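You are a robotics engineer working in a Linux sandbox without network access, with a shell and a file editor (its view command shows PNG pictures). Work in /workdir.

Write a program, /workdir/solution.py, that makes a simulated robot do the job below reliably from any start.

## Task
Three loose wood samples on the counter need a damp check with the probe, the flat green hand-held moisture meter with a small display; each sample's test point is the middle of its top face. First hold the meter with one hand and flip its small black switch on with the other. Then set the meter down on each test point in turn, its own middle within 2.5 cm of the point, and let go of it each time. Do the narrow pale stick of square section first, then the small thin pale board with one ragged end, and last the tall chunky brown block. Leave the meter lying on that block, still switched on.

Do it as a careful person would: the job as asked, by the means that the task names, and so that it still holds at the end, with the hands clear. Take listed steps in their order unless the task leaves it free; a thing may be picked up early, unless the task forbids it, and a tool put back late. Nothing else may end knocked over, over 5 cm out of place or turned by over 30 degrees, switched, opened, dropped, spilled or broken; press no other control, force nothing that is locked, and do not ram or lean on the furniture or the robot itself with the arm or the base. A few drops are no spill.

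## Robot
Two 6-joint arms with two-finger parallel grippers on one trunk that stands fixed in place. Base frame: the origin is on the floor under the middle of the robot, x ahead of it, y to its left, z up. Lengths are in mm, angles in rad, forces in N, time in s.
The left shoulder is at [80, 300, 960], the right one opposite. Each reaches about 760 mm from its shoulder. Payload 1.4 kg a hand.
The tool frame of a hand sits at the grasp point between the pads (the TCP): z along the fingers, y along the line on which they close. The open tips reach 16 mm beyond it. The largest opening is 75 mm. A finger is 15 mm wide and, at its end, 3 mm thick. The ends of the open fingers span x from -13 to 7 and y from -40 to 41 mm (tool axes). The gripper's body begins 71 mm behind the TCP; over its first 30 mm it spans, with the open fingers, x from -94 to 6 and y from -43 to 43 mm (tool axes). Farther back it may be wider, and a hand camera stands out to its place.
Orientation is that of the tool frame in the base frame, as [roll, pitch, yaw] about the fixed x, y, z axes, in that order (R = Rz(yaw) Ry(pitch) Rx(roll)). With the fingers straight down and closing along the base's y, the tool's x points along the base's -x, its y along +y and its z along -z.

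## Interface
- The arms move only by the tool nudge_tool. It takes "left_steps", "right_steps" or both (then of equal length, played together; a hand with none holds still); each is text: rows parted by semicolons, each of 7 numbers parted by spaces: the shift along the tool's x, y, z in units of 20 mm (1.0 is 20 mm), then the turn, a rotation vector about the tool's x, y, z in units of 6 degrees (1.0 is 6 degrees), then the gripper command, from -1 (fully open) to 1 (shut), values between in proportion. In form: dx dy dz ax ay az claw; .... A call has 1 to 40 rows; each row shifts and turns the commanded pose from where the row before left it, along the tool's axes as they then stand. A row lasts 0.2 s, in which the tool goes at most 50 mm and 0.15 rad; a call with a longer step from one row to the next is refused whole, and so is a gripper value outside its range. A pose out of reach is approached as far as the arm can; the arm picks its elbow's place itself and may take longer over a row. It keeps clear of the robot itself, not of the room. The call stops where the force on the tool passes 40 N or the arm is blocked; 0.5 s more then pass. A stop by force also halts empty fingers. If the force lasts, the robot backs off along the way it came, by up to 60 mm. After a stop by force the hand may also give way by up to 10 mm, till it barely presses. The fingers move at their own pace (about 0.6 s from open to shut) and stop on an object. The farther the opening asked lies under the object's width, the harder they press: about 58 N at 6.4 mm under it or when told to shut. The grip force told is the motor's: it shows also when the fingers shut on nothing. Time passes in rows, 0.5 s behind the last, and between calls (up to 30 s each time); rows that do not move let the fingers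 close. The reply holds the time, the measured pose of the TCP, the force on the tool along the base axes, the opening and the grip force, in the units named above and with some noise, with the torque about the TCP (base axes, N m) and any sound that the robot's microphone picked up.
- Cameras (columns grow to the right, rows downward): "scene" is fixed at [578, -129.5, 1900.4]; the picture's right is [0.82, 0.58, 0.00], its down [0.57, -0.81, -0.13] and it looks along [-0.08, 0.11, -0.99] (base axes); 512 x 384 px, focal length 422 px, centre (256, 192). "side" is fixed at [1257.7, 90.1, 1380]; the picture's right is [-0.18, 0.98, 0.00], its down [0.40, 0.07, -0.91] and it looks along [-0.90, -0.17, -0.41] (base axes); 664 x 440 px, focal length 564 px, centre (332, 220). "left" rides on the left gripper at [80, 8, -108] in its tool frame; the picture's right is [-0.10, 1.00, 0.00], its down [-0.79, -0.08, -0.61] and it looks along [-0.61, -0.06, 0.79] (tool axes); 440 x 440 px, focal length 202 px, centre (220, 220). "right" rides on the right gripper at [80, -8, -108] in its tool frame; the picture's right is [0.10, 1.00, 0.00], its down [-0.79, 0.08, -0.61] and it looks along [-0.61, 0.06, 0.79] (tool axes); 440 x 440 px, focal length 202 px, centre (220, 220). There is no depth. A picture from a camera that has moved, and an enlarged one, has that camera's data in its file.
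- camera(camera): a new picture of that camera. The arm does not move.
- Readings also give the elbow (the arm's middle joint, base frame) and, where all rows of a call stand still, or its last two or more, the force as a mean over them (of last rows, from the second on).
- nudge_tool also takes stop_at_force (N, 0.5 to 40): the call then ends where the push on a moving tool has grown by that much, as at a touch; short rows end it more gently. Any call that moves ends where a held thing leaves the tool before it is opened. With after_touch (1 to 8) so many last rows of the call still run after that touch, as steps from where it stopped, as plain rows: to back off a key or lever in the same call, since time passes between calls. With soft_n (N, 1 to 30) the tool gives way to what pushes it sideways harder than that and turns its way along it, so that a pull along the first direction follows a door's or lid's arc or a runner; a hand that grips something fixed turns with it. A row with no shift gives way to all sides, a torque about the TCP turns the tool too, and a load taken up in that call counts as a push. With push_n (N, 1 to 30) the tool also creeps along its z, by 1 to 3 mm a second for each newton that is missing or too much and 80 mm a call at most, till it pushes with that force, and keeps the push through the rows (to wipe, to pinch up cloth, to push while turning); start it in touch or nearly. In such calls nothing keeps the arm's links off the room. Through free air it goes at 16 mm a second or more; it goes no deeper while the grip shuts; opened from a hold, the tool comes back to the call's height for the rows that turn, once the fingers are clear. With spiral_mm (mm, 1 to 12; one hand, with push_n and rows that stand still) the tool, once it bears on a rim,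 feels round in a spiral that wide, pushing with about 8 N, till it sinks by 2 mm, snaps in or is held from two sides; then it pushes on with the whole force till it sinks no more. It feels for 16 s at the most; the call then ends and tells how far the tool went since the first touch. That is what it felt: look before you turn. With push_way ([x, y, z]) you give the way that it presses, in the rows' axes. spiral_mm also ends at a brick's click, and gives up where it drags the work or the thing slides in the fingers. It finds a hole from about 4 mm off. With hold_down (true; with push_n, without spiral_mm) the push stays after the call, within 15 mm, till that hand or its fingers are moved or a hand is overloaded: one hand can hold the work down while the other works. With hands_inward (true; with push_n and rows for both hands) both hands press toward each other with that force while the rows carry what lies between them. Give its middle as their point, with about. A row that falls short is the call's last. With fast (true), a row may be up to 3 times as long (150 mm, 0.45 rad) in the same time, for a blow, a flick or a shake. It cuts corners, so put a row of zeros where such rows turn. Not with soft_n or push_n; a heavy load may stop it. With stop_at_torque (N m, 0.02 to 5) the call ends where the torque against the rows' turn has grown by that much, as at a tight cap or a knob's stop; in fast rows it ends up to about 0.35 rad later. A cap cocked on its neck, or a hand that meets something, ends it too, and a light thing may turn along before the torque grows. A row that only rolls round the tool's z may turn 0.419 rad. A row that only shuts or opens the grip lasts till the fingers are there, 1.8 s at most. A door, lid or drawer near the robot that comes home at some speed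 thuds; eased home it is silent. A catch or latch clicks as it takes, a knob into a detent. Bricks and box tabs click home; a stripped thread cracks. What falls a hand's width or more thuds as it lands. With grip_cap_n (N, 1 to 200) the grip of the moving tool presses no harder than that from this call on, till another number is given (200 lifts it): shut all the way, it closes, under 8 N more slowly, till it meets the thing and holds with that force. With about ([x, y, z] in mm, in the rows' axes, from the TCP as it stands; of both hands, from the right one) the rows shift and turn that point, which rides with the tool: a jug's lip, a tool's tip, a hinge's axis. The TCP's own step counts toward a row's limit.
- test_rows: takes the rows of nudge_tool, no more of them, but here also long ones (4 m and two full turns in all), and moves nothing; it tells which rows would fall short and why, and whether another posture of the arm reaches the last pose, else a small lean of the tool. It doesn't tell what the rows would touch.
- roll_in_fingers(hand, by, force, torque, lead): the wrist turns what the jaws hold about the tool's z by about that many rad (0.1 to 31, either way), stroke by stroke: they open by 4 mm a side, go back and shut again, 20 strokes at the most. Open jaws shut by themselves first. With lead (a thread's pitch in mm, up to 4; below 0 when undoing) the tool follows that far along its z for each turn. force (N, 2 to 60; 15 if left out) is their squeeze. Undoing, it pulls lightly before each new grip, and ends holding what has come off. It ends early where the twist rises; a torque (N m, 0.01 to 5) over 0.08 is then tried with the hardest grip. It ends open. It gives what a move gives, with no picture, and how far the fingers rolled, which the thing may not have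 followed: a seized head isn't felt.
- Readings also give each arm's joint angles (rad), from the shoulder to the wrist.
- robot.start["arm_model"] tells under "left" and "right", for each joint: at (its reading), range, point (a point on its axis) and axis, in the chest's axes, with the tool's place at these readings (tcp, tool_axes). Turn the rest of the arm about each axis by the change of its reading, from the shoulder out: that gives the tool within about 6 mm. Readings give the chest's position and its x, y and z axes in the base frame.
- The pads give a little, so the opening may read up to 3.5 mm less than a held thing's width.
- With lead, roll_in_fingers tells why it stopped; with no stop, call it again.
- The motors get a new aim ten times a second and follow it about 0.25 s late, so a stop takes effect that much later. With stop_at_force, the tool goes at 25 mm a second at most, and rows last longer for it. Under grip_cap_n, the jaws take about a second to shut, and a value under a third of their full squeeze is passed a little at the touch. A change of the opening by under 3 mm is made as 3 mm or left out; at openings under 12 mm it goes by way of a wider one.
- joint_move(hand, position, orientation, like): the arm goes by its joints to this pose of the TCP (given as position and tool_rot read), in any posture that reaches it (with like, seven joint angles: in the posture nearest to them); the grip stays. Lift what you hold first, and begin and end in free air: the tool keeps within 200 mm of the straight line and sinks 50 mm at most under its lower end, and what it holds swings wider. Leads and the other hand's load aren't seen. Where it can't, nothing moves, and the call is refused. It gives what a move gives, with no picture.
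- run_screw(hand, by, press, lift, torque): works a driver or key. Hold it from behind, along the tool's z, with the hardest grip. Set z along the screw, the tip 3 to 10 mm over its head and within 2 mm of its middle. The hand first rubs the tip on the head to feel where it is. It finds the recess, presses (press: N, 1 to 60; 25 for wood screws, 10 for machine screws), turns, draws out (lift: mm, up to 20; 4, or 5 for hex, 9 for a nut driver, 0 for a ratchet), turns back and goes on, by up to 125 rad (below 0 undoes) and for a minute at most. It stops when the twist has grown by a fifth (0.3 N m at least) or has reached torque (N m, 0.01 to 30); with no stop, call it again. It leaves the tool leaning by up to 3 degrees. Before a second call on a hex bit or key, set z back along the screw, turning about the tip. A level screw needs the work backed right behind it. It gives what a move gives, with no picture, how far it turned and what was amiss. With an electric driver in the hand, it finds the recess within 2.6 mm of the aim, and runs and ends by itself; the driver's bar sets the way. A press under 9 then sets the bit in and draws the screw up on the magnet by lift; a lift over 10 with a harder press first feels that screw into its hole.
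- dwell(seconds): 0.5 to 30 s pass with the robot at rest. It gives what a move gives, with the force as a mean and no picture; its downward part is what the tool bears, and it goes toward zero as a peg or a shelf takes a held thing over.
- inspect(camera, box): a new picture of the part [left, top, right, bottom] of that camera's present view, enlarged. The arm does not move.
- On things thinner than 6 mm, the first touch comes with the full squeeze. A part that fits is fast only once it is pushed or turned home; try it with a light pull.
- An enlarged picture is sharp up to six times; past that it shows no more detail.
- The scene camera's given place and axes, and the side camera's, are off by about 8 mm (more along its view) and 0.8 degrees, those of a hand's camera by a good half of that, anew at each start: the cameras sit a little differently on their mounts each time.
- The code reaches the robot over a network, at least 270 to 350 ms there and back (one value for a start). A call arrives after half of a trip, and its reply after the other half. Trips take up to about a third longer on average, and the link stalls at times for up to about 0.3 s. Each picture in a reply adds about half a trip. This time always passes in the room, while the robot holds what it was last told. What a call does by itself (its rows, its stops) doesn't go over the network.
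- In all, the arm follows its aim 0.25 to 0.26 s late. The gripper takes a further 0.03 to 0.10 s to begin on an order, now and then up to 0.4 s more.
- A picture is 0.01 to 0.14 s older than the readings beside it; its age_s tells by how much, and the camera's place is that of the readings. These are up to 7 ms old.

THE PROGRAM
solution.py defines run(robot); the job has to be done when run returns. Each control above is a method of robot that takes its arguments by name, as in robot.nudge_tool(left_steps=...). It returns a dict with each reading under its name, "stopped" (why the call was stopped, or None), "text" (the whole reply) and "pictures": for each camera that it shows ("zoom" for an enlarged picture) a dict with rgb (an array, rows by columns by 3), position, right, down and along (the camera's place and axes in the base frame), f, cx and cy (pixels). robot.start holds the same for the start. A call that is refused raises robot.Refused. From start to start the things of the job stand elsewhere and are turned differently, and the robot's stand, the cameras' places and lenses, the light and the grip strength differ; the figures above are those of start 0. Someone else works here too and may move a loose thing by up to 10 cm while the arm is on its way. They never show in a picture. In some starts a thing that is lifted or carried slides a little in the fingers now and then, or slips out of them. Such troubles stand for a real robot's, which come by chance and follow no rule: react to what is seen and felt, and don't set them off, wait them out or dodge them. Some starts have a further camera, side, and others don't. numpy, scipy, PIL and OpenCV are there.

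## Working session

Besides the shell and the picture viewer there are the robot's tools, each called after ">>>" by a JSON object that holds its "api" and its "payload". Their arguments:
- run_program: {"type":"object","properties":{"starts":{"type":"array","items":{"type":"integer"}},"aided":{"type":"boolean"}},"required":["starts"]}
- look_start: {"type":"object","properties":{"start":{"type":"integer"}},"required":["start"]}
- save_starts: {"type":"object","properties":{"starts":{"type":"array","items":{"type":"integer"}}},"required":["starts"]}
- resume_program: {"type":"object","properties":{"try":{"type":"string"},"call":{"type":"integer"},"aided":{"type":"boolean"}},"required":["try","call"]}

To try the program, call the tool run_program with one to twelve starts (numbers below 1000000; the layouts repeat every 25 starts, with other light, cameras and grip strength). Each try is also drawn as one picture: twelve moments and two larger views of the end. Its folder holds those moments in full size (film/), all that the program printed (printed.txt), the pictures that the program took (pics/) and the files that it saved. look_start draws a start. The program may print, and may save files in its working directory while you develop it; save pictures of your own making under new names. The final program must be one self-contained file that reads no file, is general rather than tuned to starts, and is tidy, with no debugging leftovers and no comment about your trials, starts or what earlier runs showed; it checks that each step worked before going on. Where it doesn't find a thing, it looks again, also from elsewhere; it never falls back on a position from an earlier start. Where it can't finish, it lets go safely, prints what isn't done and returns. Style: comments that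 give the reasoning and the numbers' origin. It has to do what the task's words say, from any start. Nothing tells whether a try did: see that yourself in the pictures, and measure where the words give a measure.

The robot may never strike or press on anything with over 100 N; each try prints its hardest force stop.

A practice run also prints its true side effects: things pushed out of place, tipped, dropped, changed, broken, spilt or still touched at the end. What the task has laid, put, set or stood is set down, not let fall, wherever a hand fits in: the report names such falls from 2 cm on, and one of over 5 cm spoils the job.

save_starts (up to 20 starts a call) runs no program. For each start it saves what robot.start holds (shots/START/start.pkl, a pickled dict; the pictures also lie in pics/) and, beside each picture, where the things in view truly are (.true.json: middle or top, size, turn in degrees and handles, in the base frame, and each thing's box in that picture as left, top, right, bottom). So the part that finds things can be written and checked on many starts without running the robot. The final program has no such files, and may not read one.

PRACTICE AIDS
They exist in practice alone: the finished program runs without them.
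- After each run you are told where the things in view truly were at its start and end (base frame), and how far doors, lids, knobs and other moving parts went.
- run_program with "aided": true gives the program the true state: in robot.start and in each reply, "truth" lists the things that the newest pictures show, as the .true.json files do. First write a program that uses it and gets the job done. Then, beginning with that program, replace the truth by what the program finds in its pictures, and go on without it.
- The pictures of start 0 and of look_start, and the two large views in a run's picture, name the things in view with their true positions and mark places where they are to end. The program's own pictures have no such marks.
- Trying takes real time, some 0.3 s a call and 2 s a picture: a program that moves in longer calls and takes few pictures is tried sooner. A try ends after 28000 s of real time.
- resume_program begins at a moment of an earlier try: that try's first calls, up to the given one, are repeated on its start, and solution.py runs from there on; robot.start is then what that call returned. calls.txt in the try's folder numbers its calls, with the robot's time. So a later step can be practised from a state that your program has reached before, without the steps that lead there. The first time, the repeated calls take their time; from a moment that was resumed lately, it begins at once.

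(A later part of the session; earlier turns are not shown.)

```bash
cd /workdir; mkdir -p dev; cat > dev/summ.py <<'E'
import pickle, json, numpy as np, os, sys
for s in range(25):
    d=pickle.load(open(f'shots/{s}/start.pkl','rb'))
    T={}
    for c in d['pictures']:
        for t in json.load(open(f'shots/{s}/pics/000_{c}.true.json'))['things']:
            T[t['name']]=t
    p=d['pictures']['scene']
    print(s, list(d['pictures']), 'L',d['left_position'],'R',d['right_position'],'chest',d['chest position'], 'cam',p['position'],p['along'],p['f'],p['rgb'].shape)
    for n,t in T.items():
        if 'drawer' in n or 'door' in n: continue
        print('    ',n,t['centre'],t.get('size'),t.get('yaw'),t.get('foot_top_z'),t.get('axis',''),t.get('pivot',''),t.get('handles',''),t.get('now',''))
E
python3 dev/summ.py
```

```text
0 ['scene', 'right', 'left', 'side'] L [395.7, 299.3, 889.7] R [398.2, -300.1, 885.6] chest [-0.1, 0.1, 959.9] cam [ 578.  -129.5 1900.4] [-0.0752  0.1058 -0.9915] 422.4 (384, 512, 3)
     moisture meter [593.0, 59.0, 912.0] [54.0, 145.0, 24.0] -90.0 [900.0, 924.0]    
     meter switch [548.0, 59.0, 929.0] None None None [0.0, 1.0, 0.0] [551.0, 59.0, 923.0] [[547.0, 59.0, 933.0]] -0.0
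     pale offcut [672.0, 178.0, 919.0] [140.0, 38.0, 38.0] -179.0 [900.0, 938.0]    
     rough trim block [600.0, -45.0, 909.0] [120.0, 60.0, 19.0] -87.0 [900.0, 919.0]    
     oak block [628.0, -276.0, 940.0] [100.0, 51.0, 80.0] 92.0 [900.0, 980.0]    
     pen switch [780.0, 173.0, 924.0] None None None [1.0, 0.0, 0.0] [780.0, 170.0, 919.0] [[780.0, 174.0, 927.0]] -0.0
     voltage pen [781.0, 118.0, 910.0] [145.0, 24.0, 20.0] -90.0 [900.0, 920.0]    
     staple gun [807.0, -173.0, 912.0] [176.0, 85.0, 24.0] -90.0 [900.0, 924.0]   [[827.0, -200.0, 912.0]] 
1 ['scene', 'right', 'left', 'side'] L [397.6, 297.5, 885.4] R [396.6, -302.1, 884.2] chest [0.1, -0.1, 959.9] cam [ 338.1 -233.4 1913.3] [ 0.1728  0.273  -0.9464] 352.9 (384, 512, 3)
     moisture meter [549.0, 146.0, 912.0] [54.0, 145.0, 24.0] -90.0 [900.0, 924.0]    
     meter switch [504.0, 146.0, 929.0] None None None [0.0, 1.0, 0.0] [507.0, 146.0, 923.0] [[503.0, 146.0, 933.0]] -0.0
     pale offcut [737.0, 292.0, 919.0] [140.0, 38.0, 38.0] 123.0 [900.0, 938.0]    
     rough trim block [596.0, -76.0, 909.0] [120.0, 60.0, 19.0] -71.0 [900.0, 919.0]    
     oak block [626.0, -314.0, 940.0] [100.0, 51.0, 80.0] 81.0 [900.0, 980.0]    
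     pen switch [780.0, 173.0, 924.0] None None None [1.0, 0.0, 0.0] [780.0, 170.0, 919.0] [[780.0, 174.0, 927.0]] -0.0
     voltage pen [781.0, 118.0, 910.0] [145.0, 24.0, 20.0] -90.0 [900.0, 920.0]    
     staple gun [807.0, -173.0, 912.0] [176.0, 85.0, 24.0] -90.0 [900.0, 924.0]   [[827.0, -200.0, 912.0]] 
2 ['scene', 'right', 'left', 'side'] L [306.4, 299.0, 884.6] R [306.3, -300.2, 884.5] chest [-0.1, -0.2, 960.0] cam [ 297.3  -49.9 1911.3] [ 0.1578  0.0884 -0.9835] 495.9 (384, 512, 3)
     moisture meter [562.0, 95.0, 912.0] [54.0, 145.0, 24.0] -90.0 [900.0, 924.0]    
     meter switch [517.0, 95.0, 929.0] None None None [0.0, 1.0, 0.0] [520.0, 95.0, 923.0] [[516.0, 95.0, 933.0]] -0.0
     pale offcut [540.0, 285.0, 919.0] [140.0, 38.0, 38.0] 152.0 [900.0, 938.0]    
     rough trim block [499.0, -55.0, 909.0] [120.0, 60.0, 19.0] -38.0 [900.0, 919.0]    
     oak block [538.0, -193.0, 940.0] [100.0, 51.0, 80.0] -17.0 [900.0, 980.0]    
     staple gun [707.0, -223.0, 912.0] [176.0, 85.0, 24.0] -90.0 [900.0, 924.0]   [[727.0, -250.0, 912.0]] 
     pen switch [680.0, 123.0, 924.0] None None None [1.0, 0.0, 0.0] [680.0, 120.0, 919.0] [[680.0, 124.0, 927.0]] -0.0
     voltage pen [681.0, 68.0, 910.0] [145.0, 24.0, 20.0] -90.0 [900.0, 920.0]    
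3 ['scene', 'right', 'left', 'side'] L [302.6, 300.5, 891.0] R [303.1, -299.8, 884.3] chest [0.0, -0.1, 959.8] cam [ 189.2  -93.6 1870.7] [ 0.2646  0.1376 -0.9545] 527.5 (384, 512, 3)
     moisture meter [561.0, 19.0, 912.0] [54.0, 145.0, 24.0] -90.0 [900.0, 924.0]    
     meter switch [516.0, 19.0, 929.0] None None None [0.0, 1.0, 0.0] [519.0, 19.0, 923.0] [[515.0, 19.0, 933.0]] -0.0
     pale offcut [520.0, 183.0, 919.0] [140.0, 38.0, 38.0] 128.0 [900.0, 938.0]    
     rough trim block [486.0, -56.0, 909.0] [120.0, 60.0, 19.0] 4.0 [900.0, 919.0]    
     oak block [505.0, -154.0, 940.0] [100.0, 51.0, 80.0] 150.0 [900.0, 980.0]    
     pen switch [680.0, 173.0, 924.0] None None None [1.0, 0.0, 0.0] [680.0, 170.0, 919.0] [[680.0, 174.0, 927.0]] -0.0
     voltage pen [681.0, 118.0, 910.0] [145.0, 24.0, 20.0] -90.0 [900.0, 920.0]    
     staple gun [707.0, -173.0, 912.0] [176.0, 85.0, 24.0] -90.0 [900.0, 924.0]   [[727.0, -200.0, 912.0]] 
4 ['scene', 'right', 'left', 'side'] L [398.5, 299.7, 885.8] R [398.9, -303.2, 884.4] chest [0.0, -0.1, 960.1] cam [ 353.3 -270.3 1843.7] [ 0.1518  0.3037 -0.9406] 471.0 (384, 512, 3)
     moisture meter [606.0, 17.0, 912.0] [54.0, 145.0, 24.0] -90.0 [900.0, 924.0]    
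     meter switch [561.0, 17.0, 929.0] None None None [0.0, 1.0, 0.0] [564.0, 17.0, 923.0] [[560.0, 17.0, 933.0]] -0.0
     pale offcut [543.0, 199.0, 919.0] [140.0, 38.0, 38.0] 113.0 [900.0, 938.0]    
     rough trim block [527.0, -140.0, 909.0] [120.0, 60.0, 19.0] 81.0 [900.0, 919.0]    
     oak block [591.0, -258.0, 940.0] [100.0, 51.0, 80.0] 177.0 [900.0, 980.0]    
     staple gun [807.0, -273.0, 912.0] [176.0, 85.0, 24.0] -90.0 [900.0, 924.0]   [[827.0, -300.0, 912.0]] 
     nine volt battery [790.0, -107.0, 908.0] [47.0, 26.0, 17.0] -90.0 [900.0, 917.0]    
     pen switch [780.0, 73.0, 924.0] None None None [1.0, 0.0, 0.0] [780.0, 70.0, 919.0] [[780.0, 74.0, 927.0]] -0.0
5 ['scene', 'right', 'left', 'side'] L [307.0, 299.7, 884.6] R [307.1, -299.3, 884.2] chest [-0.1, 0.1, 959.7] cam [ 453.8  163.4 1973.7] [-0.083  -0.0691 -0.9941] 346.7 (384, 512, 3)
     moisture meter [558.0, 208.0, 912.0] [54.0, 145.0, 24.0] -90.0 [900.0, 924.0]    
     meter switch [513.0, 208.0, 929.0] None None None [0.0, 1.0, 0.0] [516.0, 208.0, 923.0] [[512.0, 208.0, 933.0]] -0.0
     pale offcut [580.0, 404.0, 919.0] [140.0, 38.0, 38.0] -38.0 [900.0, 938.0]    
     rough trim block [486.0, -38.0, 909.0] [120.0, 60.0, 19.0] 158.0 [900.0, 919.0]    
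     oak block [504.0, -170.0, 940.0] [100.0, 51.0, 80.0] -18.0 [900.0, 980.0]    
     pen switch [680.0, 223.0, 924.0] None None None [1.0, 0.0, 0.0] [680.0, 220.0, 919.0] [[680.0, 224.0, 927.0]] -0.0
     voltage pen [681.0, 168.0, 910.0] [145.0, 24.0, 20.0] -90.0 [900.0, 920.0]    
     staple gun [707.0, -123.0, 912.0] [176.0, 85.0, 24.0] -90.0 [900.0, 924.0]   [[727.0, -150.0, 912.0]] 
6 ['scene', 'right', 'left', 'side'] L [306.1, 301.0, 884.7] R [306.1, -299.9, 884.6] chest [0.0, 0.0, 959.9] cam [ 217.5   45.3 1926.6] [ 0.1602  0.036  -0.9864] 527.5 (384, 512, 3)
     moisture meter [484.0, 156.0, 912.0] [54.0, 145.0, 24.0] -90.0 [900.0, 924.0]    
     meter switch [439.0, 156.0, 929.0] None None None [0.0, 1.0, 0.0] [442.0, 156.0, 923.0] [[438.0, 156.0, 933.0]] -0.0
     pale offcut [482.0, 377.0, 919.0] [140.0, 38.0, 38.0] 9.0 [900.0, 938.0]    
     rough trim block [440.0, 32.0, 909.0] [120.0, 60.0, 19.0] -2.0 [900.0, 919.0]    
     oak block [536.0, -72.0, 940.0] [100.0, 51.0, 80.0] -4.0 [900.0, 980.0]    
     pen switch [680.0, 223.0, 924.0] None None None [1.0, 0.0, 0.0] [680.0, 220.0, 919.0] [[680.0, 224.0, 927.0]] -0.0
     voltage pen [681.0, 168.0, 910.0] [145.0, 24.0, 20.0] -90.0 [900.0, 920.0]    
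     staple gun [707.0, -123.0, 912.0] [176.0, 85.0, 24.0] -90.0 [900.0, 924.0]   [[727.0, -150.0, 912.0]] 
7 ['scene', 'right', 'left', 'side'] L [299.5, 246.3, 884.5] R [298.7, -244.1, 884.2] chest [-0.1, 0.0, 960.1] cam [  49.9  -31.4 1918.5] [ 0.3674  0.0112 -0.93  ] 500.6 (384, 512, 3)
     moisture meter [479.0, 176.0, 912.0] [54.0, 145.0, 24.0] -90.0 [900.0, 924.0]    
     meter switch [434.0, 176.0, 929.0] None None None [0.0, 1.0, 0.0] [437.0, 176.0, 923.0] [[433.0, 176.0, 933.0]] -0.0
     pale offcut [516.0, 332.0, 919.0] [140.0, 38.0, 38.0] -84.0 [900.0, 938.0]    
     rough trim block [518.0, 46.0, 909.0] [120.0, 60.0, 19.0] 56.0 [900.0, 919.0]    
     oak block [538.0, -289.0, 940.0] [100.0, 51.0, 80.0] 66.0 [900.0, 980.0]    
     pen switch [630.0, 173.0, 924.0] None None None [1.0, 0.0, 0.0] [630.0, 170.0, 919.0] [[630.0, 174.0, 927.0]] -0.0
     voltage pen [631.0, 118.0, 910.0] [145.0, 24.0, 20.0] -90.0 [900.0, 920.0]    
     staple gun [657.0, -173.0, 912.0] [176.0, 85.0, 24.0] -90.0 [900.0, 924.0]   [[677.0, -200.0, 912.0]] 
     nine volt battery [640.0, -7.0, 908.0] [47.0, 26.0, 17.0] -90.0 [900.0, 917.0]    
     battery flap [695.0, 100.0, 935.0] None None None [0.0, 1.0, 0.0] [719.0, 100.0, 934.0] [[681.0, 100.0, 941.0]] -0.0
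     staple lever [721.0, -178.0, 912.0] None None None [0.0, 0.0, -1.0] [700.0, -110.0, 912.0] [[732.0, -215.0, 912.0]] -0.0
     pack release button [729.0, 315.0, 911.0] None None None [0.0, -1.0, 0.0] [731.0, 315.0, 917.0] [[725.0, 315.0, 909.0]] -0.0
8 ['scene', 'right', 'left', 'side'] L [308.2, 300.5, 884.7] R [307.4, -298.2, 884.4] chest [-0.2, 0.1, 960.0] cam [ 478.9  380.5 1910. ] [-0.088  -0.272  -0.9583] 430.5 (384, 512, 3)
     moisture meter [547.0, 120.0, 912.0] [54.0, 145.0, 24.0] -90.0 [900.0, 924.0]    
     meter switch [502.0, 120.0, 929.0] None None None [0.0, 1.0, 0.0] [505.0, 120.0, 923.0] [[501.0, 120.0, 933.0]] -0.0
     pale offcut [486.0, 380.0, 919.0] [140.0, 38.0, 38.0] -61.0 [900.0, 938.0]    
     rough trim block [430.0, -3.0, 909.0] [120.0, 60.0, 19.0] -66.0 [900.0, 919.0]    
     oak block [553.0, -67.0, 940.0] [100.0, 51.0, 80.0] 46.0 [900.0, 980.0]    
     pen switch [680.0, 223.0, 924.0] None None None [1.0, 0.0, 0.0] [680.0, 220.0, 919.0] [[680.0, 224.0, 927.0]] -0.0
     voltage pen [681.0, 168.0, 910.0] [145.0, 24.0, 20.0] -90.0 [900.0, 920.0]    
     staple gun [707.0, -123.0, 912.0] [176.0, 85.0, 24.0] -90.0 [900.0, 924.0]   [[727.0, -150.0, 912.0]] 
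9 ['scene', 'right', 'left', 'side'] L [307.7, 303.1, 885.5] R [306.9, -300.3, 884.7] chest [-0.0, -0.1, 960.0] cam [ 251.5  139.1 1896.8] [ 0.2058 -0.2069 -0.9565] 363.6 (384, 512, 3)
     moisture meter [566.0, 94.0, 912.0] [54.0, 145.0, 24.0] -90.0 [900.0, 924.0]    
     meter switch [521.0, 94.0, 929.0] None None None [0.0, 1.0, 0.0] [524.0, 94.0, 923.0] [[520.0, 94.0, 933.0]] -0.0
     pale offcut [461.0, 221.0, 919.0] [140.0, 38.0, 38.0] 95.0 [900.0, 938.0]    
     rough trim block [586.0, -85.0, 909.0] [120.0, 60.0, 19.0] 155.0 [900.0, 919.0]    
     oak block [604.0, -288.0, 940.0] [100.0, 51.0, 80.0] -112.0 [900.0, 980.0]    
     staple gun [707.0, -223.0, 912.0] [176.0, 85.0, 24.0] -90.0 [900.0, 924.0]   [[727.0, -250.0, 912.0]] 
     pen switch [680.0, 123.0, 924.0] None None None [1.0, 0.0, 0.0] [680.0, 120.0, 919.0] [[680.0, 124.0, 927.0]] -0.0
     voltage pen [681.0, 68.0, 910.0] [145.0, 24.0, 20.0] -90.0 [900.0, 920.0]    
10 ['scene', 'right', 'left', 'side'] L [299.1, 244.1, 884.5] R [291.2, -377.6, 884.0] chest [-0.2, 0.1, 959.8] cam [ 119.4   45.7 1925.2] [ 0.2815 -0.0258 -0.9592] 527.5 (384, 512, 3)
     moisture meter [518.0, 164.0, 912.0] [54.0, 145.0, 24.0] -90.0 [900.0, 924.0]    
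     meter switch [473.0, 164.0, 929.0] None None None [0.0, 1.0, 0.0] [476.0, 164.0, 923.0] [[472.0, 164.0, 933.0]] -0.0
     pale offcut [491.0, 320.0, 919.0] [140.0, 38.0, 38.0] 53.0 [900.0, 938.0]    
     rough trim block [405.0, 14.0, 909.0] [120.0, 60.0, 19.0] -158.0 [900.0, 919.0]    
     oak block [412.0, -138.0, 940.0] [100.0, 51.0, 80.0] 84.0 [900.0, 980.0]    
     pen switch [630.0, 223.0, 924.0] None None None [1.0, 0.0, 0.0] [630.0, 220.0, 919.0] [[630.0, 224.0, 927.0]] -0.0
     voltage pen [631.0, 168.0, 910.0] [145.0, 24.0, 20.0] -90.0 [900.0, 920.0]    
     nine volt battery [640.0, 43.0, 908.0] [47.0, 26.0, 17.0] -90.0 [900.0, 917.0]    
     battery flap [695.0, 150.0, 935.0] None None None [0.0, 1.0, 0.0] [719.0, 150.0, 934.0] [[681.0, 150.0, 941.0]] -0.0
     smoke detector [730.0, 150.0, 916.0] [132.0, 132.0, 32.0] -90.0 [900.0, 932.0]    
     pack release button [729.0, 365.0, 911.0] None None None [0.0, -1.0, 0.0] [731.0, 365.0, 917.0] [[725.0, 365.0, 909.0]] -0.0
11 ['scene', 'right', 'left', 'side'] L [397.8, 297.7, 886.4] R [398.1, -301.7, 885.2] chest [0.0, 0.1, 960.0] cam [ 525.6 -173.  1928.9] [-0.0989  0.0922 -0.9908] 393.2 (384, 512, 3)
     moisture meter [574.0, -12.0, 912.0] [54.0, 145.0, 24.0] -90.0 [900.0, 924.0]    
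     meter switch [529.0, -12.0, 929.0] None None None [0.0, 1.0, 0.0] [532.0, -12.0, 923.0] [[528.0, -12.0, 933.0]] -0.0
     pale offcut [517.0, 160.0, 919.0] [140.0, 38.0, 38.0] -112.0 [900.0, 938.0]    
     rough trim block [480.0, -178.0, 909.0] [120.0, 60.0, 19.0] -84.0 [900.0, 919.0]    
     oak block [586.0, -339.0, 940.0] [100.0, 51.0, 80.0] 44.0 [900.0, 980.0]    
     staple gun [757.0, -223.0, 912.0] [176.0, 85.0, 24.0] -90.0 [900.0, 924.0]   [[777.0, -250.0, 912.0]] 
     pen switch [730.0, 123.0, 924.0] None None None [1.0, 0.0, 0.0] [730.0, 120.0, 919.0] [[730.0, 124.0, 927.0]] -0.0
     voltage pen [731.0, 68.0, 910.0] [145.0, 24.0, 20.0] -90.0 [900.0, 920.0]    
     nine volt battery [740.0, -57.0, 908.0] [47.0, 26.0, 17.0] -90.0 [900.0, 917.0]    
     staple lever [821.0, -228.0, 912.0] None None None [0.0, 0.0, -1.0] [800.0, -160.0, 912.0] [[832.0, -265.0, 912.0]] -0.0
     pack release button [829.0, 265.0, 911.0] None None None [0.0, -1.0, 0.0] [831.0, 265.0, 917.0] [[825.0, 265.0, 909.0]] -0.0
12 ['scene', 'right', 'left', 'side'] L [299.5, 245.2, 884.2] R [296.4, -244.8, 884.5] chest [-0.0, 0.0, 959.8] cam [ 645.1  151.1 1862.3] [-0.302  -0.1769 -0.9367] 399.5 (384, 512, 3)
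     moisture meter [515.0, 52.0, 912.0] [54.0, 145.0, 24.0] -90.0 [900.0, 924.0]    
     meter switch [470.0, 52.0, 929.0] None None None [0.0, 1.0, 0.0] [473.0, 52.0, 923.0] [[469.0, 52.0, 933.0]] -0.0
     pale offcut [507.0, 316.0, 919.0] [140.0, 38.0, 38.0] 173.0 [900.0, 938.0]    
     rough trim block [419.0, -69.0, 909.0] [120.0, 60.0, 19.0] -130.0 [900.0, 919.0]    
     oak block [478.0, -313.0, 940.0] [100.0, 51.0, 80.0] -103.0 [900.0, 980.0]    
     pen switch [630.0, 173.0, 924.0] None None None [1.0, 0.0, 0.0] [630.0, 170.0, 919.0] [[630.0, 174.0, 927.0]] -0.0
     voltage pen [631.0, 118.0, 910.0] [145.0, 24.0, 20.0] -90.0 [900.0, 920.0]    
     staple gun [657.0, -173.0, 912.0] [176.0, 85.0, 24.0] -90.0 [900.0, 924.0]   [[677.0, -200.0, 912.0]] 
     nine volt battery [640.0, -7.0, 908.0] [47.0, 26.0, 17.0] -90.0 [900.0, 917.0]    
     battery flap [695.0, 100.0, 935.0] None None None [0.0, 1.0, 0.0] [719.0, 100.0, 934.0] [[681.0, 100.0, 941.0]] -0.0
     staple lever [721.0, -178.0, 912.0] None None None [0.0, 0.0, -1.0] [700.0, -110.0, 912.0] [[732.0, -215.0, 912.0]] -0.0
13 ['scene', 'right', 'left', 'side'] L [398.4, 301.7, 885.5] R [396.6, -300.9, 884.4] chest [0.0, -0.1, 960.0] cam [ 541.5  173.9 1898.2] [-0.1035 -0.2144 -0.9712] 472.7 (384, 512, 3)
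     moisture meter [626.0, 69.0, 912.0] [54.0, 145.0, 24.0] -90.0 [900.0, 924.0]    
     meter switch [581.0, 69.0, 929.0] None None None [0.0, 1.0, 0.0] [584.0, 69.0, 923.0] [[580.0, 69.0, 933.0]] -0.0
     pale offcut [715.0, 151.0, 919.0] [140.0, 38.0, 38.0] 4.0 [900.0, 938.0]    
     rough trim block [604.0, -58.0, 909.0] [120.0, 60.0, 19.0] 84.0 [900.0, 919.0]    
     oak block [587.0, -202.0, 940.0] [100.0, 51.0, 80.0] 136.0 [900.0, 980.0]    
14 ['scene', 'right', 'left', 'side'] L [306.3, 302.1, 886.1] R [303.3, -299.7, 884.9] chest [0.1, 0.0, 960.0] cam [ 345.8  215.3 1873.5] [ 0.0942 -0.2956 -0.9506] 527.5 (384, 512, 3)
     moisture meter [516.0, 52.0, 912.0] [54.0, 145.0, 24.0] -90.0 [900.0, 924.0]    
     meter switch [471.0, 52.0, 929.0] None None None [0.0, 1.0, 0.0] [474.0, 52.0, 923.0] [[470.0, 52.0, 933.0]] -0.0
     pale offcut [606.0, 172.0, 919.0] [140.0, 38.0, 38.0] 97.0 [900.0, 938.0]    
     rough trim block [579.0, -89.0, 909.0] [120.0, 60.0, 19.0] 89.0 [900.0, 919.0]    
     oak block [497.0, -176.0, 940.0] [100.0, 51.0, 80.0] -101.0 [900.0, 980.0]    
     pen switch [680.0, 173.0, 924.0] None None None [1.0, 0.0, 0.0] [680.0, 170.0, 919.0] [[680.0, 174.0, 927.0]] -0.0
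     voltage pen [681.0, 118.0, 910.0] [145.0, 24.0, 20.0] -90.0 [900.0, 920.0]    
     staple gun [707.0, -173.0, 912.0] [176.0, 85.0, 24.0] -90.0 [900.0, 924.0]   [[727.0, -200.0, 912.0]] 
15 ['scene', 'right', 'left', 'side'] L [292.5, 375.8, 884.1] R [304.6, -300.9, 884.1] chest [-0.0, -0.1, 959.8] cam [ 472.   335.  1885.9] [-0.1547 -0.3762 -0.9136] 431.2 (384, 512, 3)
     moisture meter [510.0, 34.0, 912.0] [54.0, 145.0, 24.0] -90.0 [900.0, 924.0]    
     meter switch [465.0, 34.0, 929.0] None None None [0.0, 1.0, 0.0] [468.0, 34.0, 923.0] [[464.0, 34.0, 933.0]] -0.0
     pale offcut [418.0, 221.0, 919.0] [140.0, 38.0, 38.0] 84.0 [900.0, 938.0]    
     rough trim block [459.0, -125.0, 909.0] [120.0, 60.0, 19.0] -50.0 [900.0, 919.0]    
     oak block [496.0, -303.0, 940.0] [100.0, 51.0, 80.0] 43.0 [900.0, 980.0]    
     staple gun [707.0, -173.0, 912.0] [176.0, 85.0, 24.0] -90.0 [900.0, 924.0]   [[727.0, -200.0, 912.0]] 
     pen switch [680.0, 173.0, 924.0] None None None [1.0, 0.0, 0.0] [680.0, 170.0, 919.0] [[680.0, 174.0, 927.0]] -0.0
16 ['scene', 'right', 'left', 'side'] L [396.2, 300.9, 887.4] R [399.6, -302.6, 886.4] chest [-0.0, 0.2, 959.9] cam [ 409.1  494.3 2210.3] [ 0.0271 -0.2996 -0.9537] 527.5 (384, 512, 3)
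     moisture meter [625.0, 163.0, 912.0] [54.0, 145.0, 24.0] -90.0 [900.0, 924.0]    
     meter switch [580.0, 163.0, 929.0] None None None [0.0, 1.0, 0.0] [583.0, 163.0, 923.0] [[579.0, 163.0, 933.0]] -0.0
     pale offcut [517.0, 338.0, 919.0] [140.0, 38.0, 38.0] 66.0 [900.0, 938.0]    
     rough trim block [634.0, 8.0, 909.0] [120.0, 60.0, 19.0] -94.0 [900.0, 919.0]    
     oak block [492.0, -79.0, 940.0] [100.0, 51.0, 80.0] 144.0 [900.0, 980.0]    
     pen switch [730.0, 223.0, 924.0] None None None [1.0, 0.0, 0.0] [730.0, 220.0, 919.0] [[730.0, 224.0, 927.0]] -0.0
     voltage pen [731.0, 168.0, 910.0] [145.0, 24.0, 20.0] -90.0 [900.0, 920.0]    
     staple gun [757.0, -123.0, 912.0] [176.0, 85.0, 24.0] -90.0 [900.0, 924.0]   [[777.0, -150.0, 912.0]] 
     battery flap [795.0, 150.0, 935.0] None None None [0.0, 1.0, 0.0] [819.0, 150.0, 934.0] [[781.0, 150.0, 941.0]] -0.0
     nine volt battery [740.0, 43.0, 908.0] [47.0, 26.0, 17.0] -90.0 [900.0, 917.0]    
     pack release button [829.0, 365.0, 911.0] None None None [0.0, -1.0, 0.0] [831.0, 365.0, 917.0] [[825.0, 365.0, 909.0]] -0.0
17 ['scene', 'right', 'left', 'side'] L [307.2, 299.7, 884.5] R [308.2, -299.6, 884.7] chest [-0.0, -0.0, 960.0] cam [ 284.6  364.  1898.8] [ 0.1309 -0.3434 -0.93  ] 368.3 (384, 512, 3)
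     moisture meter [578.0, 175.0, 912.0] [54.0, 145.0, 24.0] -90.0 [900.0, 924.0]    
     meter switch [533.0, 175.0, 929.0] None None None [0.0, 1.0, 0.0] [536.0, 175.0, 923.0] [[532.0, 175.0, 933.0]] -0.0
     pale offcut [473.0, 399.0, 919.0] [140.0, 38.0, 38.0] 12.0 [900.0, 938.0]    
     rough trim block [497.0, 13.0, 909.0] [120.0, 60.0, 19.0] -134.0 [900.0, 919.0]    
     oak block [512.0, -237.0, 940.0] [100.0, 51.0, 80.0] -63.0 [900.0, 980.0]    
     pen switch [680.0, 223.0, 924.0] None None None [1.0, 0.0, 0.0] [680.0, 220.0, 919.0] [[680.0, 224.0, 927.0]] -0.0
     voltage pen [681.0, 168.0, 910.0] [145.0, 24.0, 20.0] -90.0 [900.0, 920.0]    
     staple gun [707.0, -123.0, 912.0] [176.0, 85.0, 24.0] -90.0 [900.0, 924.0]   [[727.0, -150.0, 912.0]] 
18 ['scene', 'right', 'left', 'side'] L [305.4, 298.0, 884.6] R [307.4, -298.2, 884.6] chest [-0.1, 0.1, 960.0] cam [ 464.5  -57.3 1952.5] [-0.0465  0.0986 -0.994 ] 333.5 (384, 512, 3)
     moisture meter [482.0, 162.0, 912.0] [54.0, 145.0, 24.0] -90.0 [900.0, 924.0]    
     meter switch [437.0, 162.0, 929.0] None None None [0.0, 1.0, 0.0] [440.0, 162.0, 923.0] [[436.0, 162.0, 933.0]] -0.0
     pale offcut [579.0, 302.0, 919.0] [140.0, 38.0, 38.0] 132.0 [900.0, 938.0]    
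     rough trim block [459.0, 14.0, 909.0] [120.0, 60.0, 19.0] 102.0 [900.0, 919.0]    
     oak block [597.0, -262.0, 940.0] [100.0, 51.0, 80.0] -167.0 [900.0, 980.0]    
     pen switch [680.0, 173.0, 924.0] None None None [1.0, 0.0, 0.0] [680.0, 170.0, 919.0] [[680.0, 174.0, 927.0]] -0.0
     voltage pen [681.0, 118.0, 910.0] [145.0, 24.0, 20.0] -90.0 [900.0, 920.0]    
     staple gun [707.0, -173.0, 912.0] [176.0, 85.0, 24.0] -90.0 [900.0, 924.0]   [[727.0, -200.0, 912.0]] 
19 ['scene', 'right', 'left', 'side'] L [304.3, 300.7, 887.0] R [307.2, -298.3, 884.4] chest [0.1, 0.1, 960.0] cam [ 202.  -152.5 1862.4] [ 0.2676  0.1512 -0.9516] 512.2 (384, 512, 3)
     moisture meter [529.0, 27.0, 912.0] [54.0, 145.0, 24.0] -90.0 [900.0, 924.0]    
     meter switch [484.0, 27.0, 929.0] None None None [0.0, 1.0, 0.0] [487.0, 27.0, 923.0] [[483.0, 27.0, 933.0]] -0.0
     pale offcut [539.0, 186.0, 919.0] [140.0, 38.0, 38.0] -78.0 [900.0, 938.0]    
     rough trim block [471.0, -82.0, 909.0] [120.0, 60.0, 19.0] -116.0 [900.0, 919.0]    
     oak block [585.0, -198.0, 940.0] [100.0, 51.0, 80.0] 106.0 [900.0, 980.0]    
     pen switch [680.0, 173.0, 924.0] None None None [1.0, 0.0, 0.0] [680.0, 170.0, 919.0] [[680.0, 174.0, 927.0]] -0.0
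     voltage pen [681.0, 118.0, 910.0] [145.0, 24.0, 20.0] -90.0 [900.0, 920.0]    
     staple gun [707.0, -173.0, 912.0] [176.0, 85.0, 24.0] -90.0 [900.0, 924.0]   [[727.0, -200.0, 912.0]] 
20 ['scene', 'right', 'left', 'side'] L [394.5, 302.4, 888.3] R [306.6, -299.2, 884.3] chest [0.1, -0.1, 960.2] cam [ 629.1 -194.1 1890. ] [-0.2223  0.1846 -0.9573] 390.1 (384, 512, 3)
     moisture meter [576.0, 155.0, 912.0] [54.0, 145.0, 24.0] -90.0 [900.0, 924.0]    
     meter switch [531.0, 155.0, 929.0] None None None [0.0, 1.0, 0.0] [534.0, 155.0, 923.0] [[530.0, 155.0, 933.0]] -0.0
     pale offcut [615.0, 258.0, 919.0] [140.0, 38.0, 38.0] -161.0 [900.0, 938.0]    
     rough trim block [517.0, -72.0, 909.0] [120.0, 60.0, 19.0] -136.0 [900.0, 919.0]    
     oak block [538.0, -312.0, 940.0] [100.0, 51.0, 80.0] -118.0 [900.0, 980.0]    
     pen switch [730.0, 173.0, 924.0] None None None [1.0, 0.0, 0.0] [730.0, 170.0, 919.0] [[730.0, 174.0, 927.0]] -0.0
     voltage pen [731.0, 118.0, 910.0] [145.0, 24.0, 20.0] -90.0 [900.0, 920.0]    
     pack release button [829.0, 315.0, 911.0] None None None [0.0, -1.0, 0.0] [831.0, 315.0, 917.0] [[825.0, 315.0, 909.0]] -0.0
21 ['scene', 'right', 'left', 'side'] L [302.3, 297.9, 888.9] R [308.4, -298.5, 884.9] chest [0.2, -0.1, 960.0] cam [ 634.4 -124.5 1884.1] [-0.2586  0.1217 -0.9583] 422.5 (384, 512, 3)
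     moisture meter [549.0, 95.0, 912.0] [54.0, 145.0, 24.0] -90.0 [900.0, 924.0]    
     meter switch [504.0, 95.0, 929.0] None None None [0.0, 1.0, 0.0] [507.0, 95.0, 923.0] [[503.0, 95.0, 933.0]] -0.0
     pale offcut [581.0, 244.0, 919.0] [140.0, 38.0, 38.0] -128.0 [900.0, 938.0]    
     rough trim block [508.0, -73.0, 909.0] [120.0, 60.0, 19.0] 0.0 [900.0, 919.0]    
     oak block [535.0, -302.0, 940.0] [100.0, 51.0, 80.0] -150.0 [900.0, 980.0]    
     pen switch [680.0, 173.0, 924.0] None None None [1.0, 0.0, 0.0] [680.0, 170.0, 919.0] [[680.0, 174.0, 927.0]] -0.0
     voltage pen [681.0, 118.0, 910.0] [145.0, 24.0, 20.0] -90.0 [900.0, 920.0]    
     staple gun [707.0, -173.0, 912.0] [176.0, 85.0, 24.0] -90.0 [900.0, 924.0]   [[727.0, -200.0, 912.0]] 
22 ['scene', 'right', 'left', 'side'] L [397.3, 300.9, 885.7] R [398.4, -297.8, 884.4] chest [-0.1, -0.1, 960.1] cam [ 321.  -159.1 1884.2] [ 0.2212  0.1439 -0.9645] 527.5 (384, 512, 3)
     moisture meter [583.0, 84.0, 912.0] [54.0, 145.0, 24.0] -90.0 [900.0, 924.0]    
     meter switch [538.0, 84.0, 929.0] None None None [0.0, 1.0, 0.0] [541.0, 84.0, 923.0] [[537.0, 84.0, 933.0]] -0.0
     pale offcut [603.0, 168.0, 919.0] [140.0, 38.0, 38.0] 157.0 [900.0, 938.0]    
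     rough trim block [668.0, -117.0, 909.0] [120.0, 60.0, 19.0] -3.0 [900.0, 919.0]    
     oak block [666.0, -254.0, 940.0] [100.0, 51.0, 80.0] -172.0 [900.0, 980.0]    
     pen switch [780.0, 173.0, 924.0] None None None [1.0, 0.0, 0.0] [780.0, 170.0, 919.0] [[780.0, 174.0, 927.0]] -0.0
     voltage pen [781.0, 118.0, 910.0] [145.0, 24.0, 20.0] -90.0 [900.0, 920.0]    
     staple gun [807.0, -173.0, 912.0] [176.0, 85.0, 24.0] -90.0 [900.0, 924.0]   [[827.0, -200.0, 912.0]] 
23 ['scene', 'right', 'left', 'side'] L [306.5, 298.3, 884.5] R [305.4, -298.3, 884.7] chest [-0.1, 0.0, 960.0] cam [ 104.    48.6 1842.2] [ 0.3603 -0.0597 -0.9309] 527.5 (384, 512, 3)
     moisture meter [543.0, 120.0, 912.0] [54.0, 145.0, 24.0] -90.0 [900.0, 924.0]    
     meter switch [498.0, 120.0, 929.0] None None None [0.0, 1.0, 0.0] [501.0, 120.0, 923.0] [[497.0, 120.0, 933.0]] -0.0
     pale offcut [582.0, 230.0, 919.0] [140.0, 38.0, 38.0] -158.0 [900.0, 938.0]    
     rough trim block [513.0, -6.0, 909.0] [120.0, 60.0, 19.0] -95.0 [900.0, 919.0]    
     oak block [475.0, -169.0, 940.0] [100.0, 51.0, 80.0] -156.0 [900.0, 980.0]    
     pen switch [680.0, 223.0, 924.0] None None None [1.0, 0.0, 0.0] [680.0, 220.0, 919.0] [[680.0, 224.0, 927.0]] -0.0
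     voltage pen [681.0, 168.0, 910.0] [145.0, 24.0, 20.0] -90.0 [900.0, 920.0]    
     staple gun [707.0, -123.0, 912.0] [176.0, 85.0, 24.0] -90.0 [900.0, 924.0]   [[727.0, -150.0, 912.0]] 
24 ['scene', 'right', 'left', 'side'] L [292.0, 377.3, 884.8] R [300.0, -243.9, 884.4] chest [-0.1, -0.0, 960.0] cam [ 340.9 -191.7 1866.4] [-0.009   0.3027 -0.953 ] 527.5 (384, 512, 3)
     moisture meter [505.0, 120.0, 912.0] [54.0, 145.0, 24.0] -90.0 [900.0, 924.0]    
     meter switch [460.0, 120.0, 929.0] None None None [0.0, 1.0, 0.0] [463.0, 120.0, 923.0] [[459.0, 120.0, 933.0]] -0.0
     pale offcut [450.0, 241.0, 919.0] [140.0, 38.0, 38.0] -152.0 [900.0, 938.0]    
     rough trim block [453.0, 24.0, 909.0] [120.0, 60.0, 19.0] -18.0 [900.0, 919.0]    
     oak block [495.0, -98.0, 940.0] [100.0, 51.0, 80.0] -88.0 [900.0, 980.0]    
     pen switch [630.0, 223.0, 924.0] None None None [1.0, 0.0, 0.0] [630.0, 220.0, 919.0] [[630.0, 224.0, 927.0]] -0.0
     staple gun [657.0, -123.0, 912.0] [176.0, 85.0, 24.0] -90.0 [900.0, 924.0]   [[677.0, -150.0, 912.0]] 
     voltage pen [631.0, 168.0, 910.0] [145.0, 24.0, 20.0] -90.0 [900.0, 920.0]    
     pack release button [729.0, 365.0, 911.0] None None None [0.0, -1.0, 0.0] [731.0, 365.0, 917.0] [[725.0, 365.0, 909.0]] -0.0
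     staple lever [721.0, -128.0, 912.0] None None None [0.0, 0.0, -1.0] [700.0, -60.0, 912.0] [[732.0, -165.0, 912.0]] -0.0
     nine volt battery [640.0, 43.0, 908.0] [47.0, 26.0, 17.0] -90.0 [900.0, 917.0]    
```

```bash
cd /workdir; cat > dev/mont.py <<'E'
import pickle, numpy as np, cv2
for k in range(0,25,9):
    ims=[]
    for s in range(k,k+9):
        if s<25:
            d=pickle.load(open(f'shots/{s}/start.pkl','rb'))
            im=d['pictures']['scene']['rgb'][:,:,::-1].copy()
            im=cv2.resize(im,(512,384))
            cv2.putText(im,str(s),(5,25),0,0.9,(0,0,255),2)
        else: im=np.zeros((384,512,3),np.uint8)
        ims.append(im)
    cv2.imwrite(f'dev/m{k}.png',np.vstack([np.hstack(ims[i:i+3]) for i in (0,3,6)]))
E
python3 dev/mont.py
```

```text
(no output)
```

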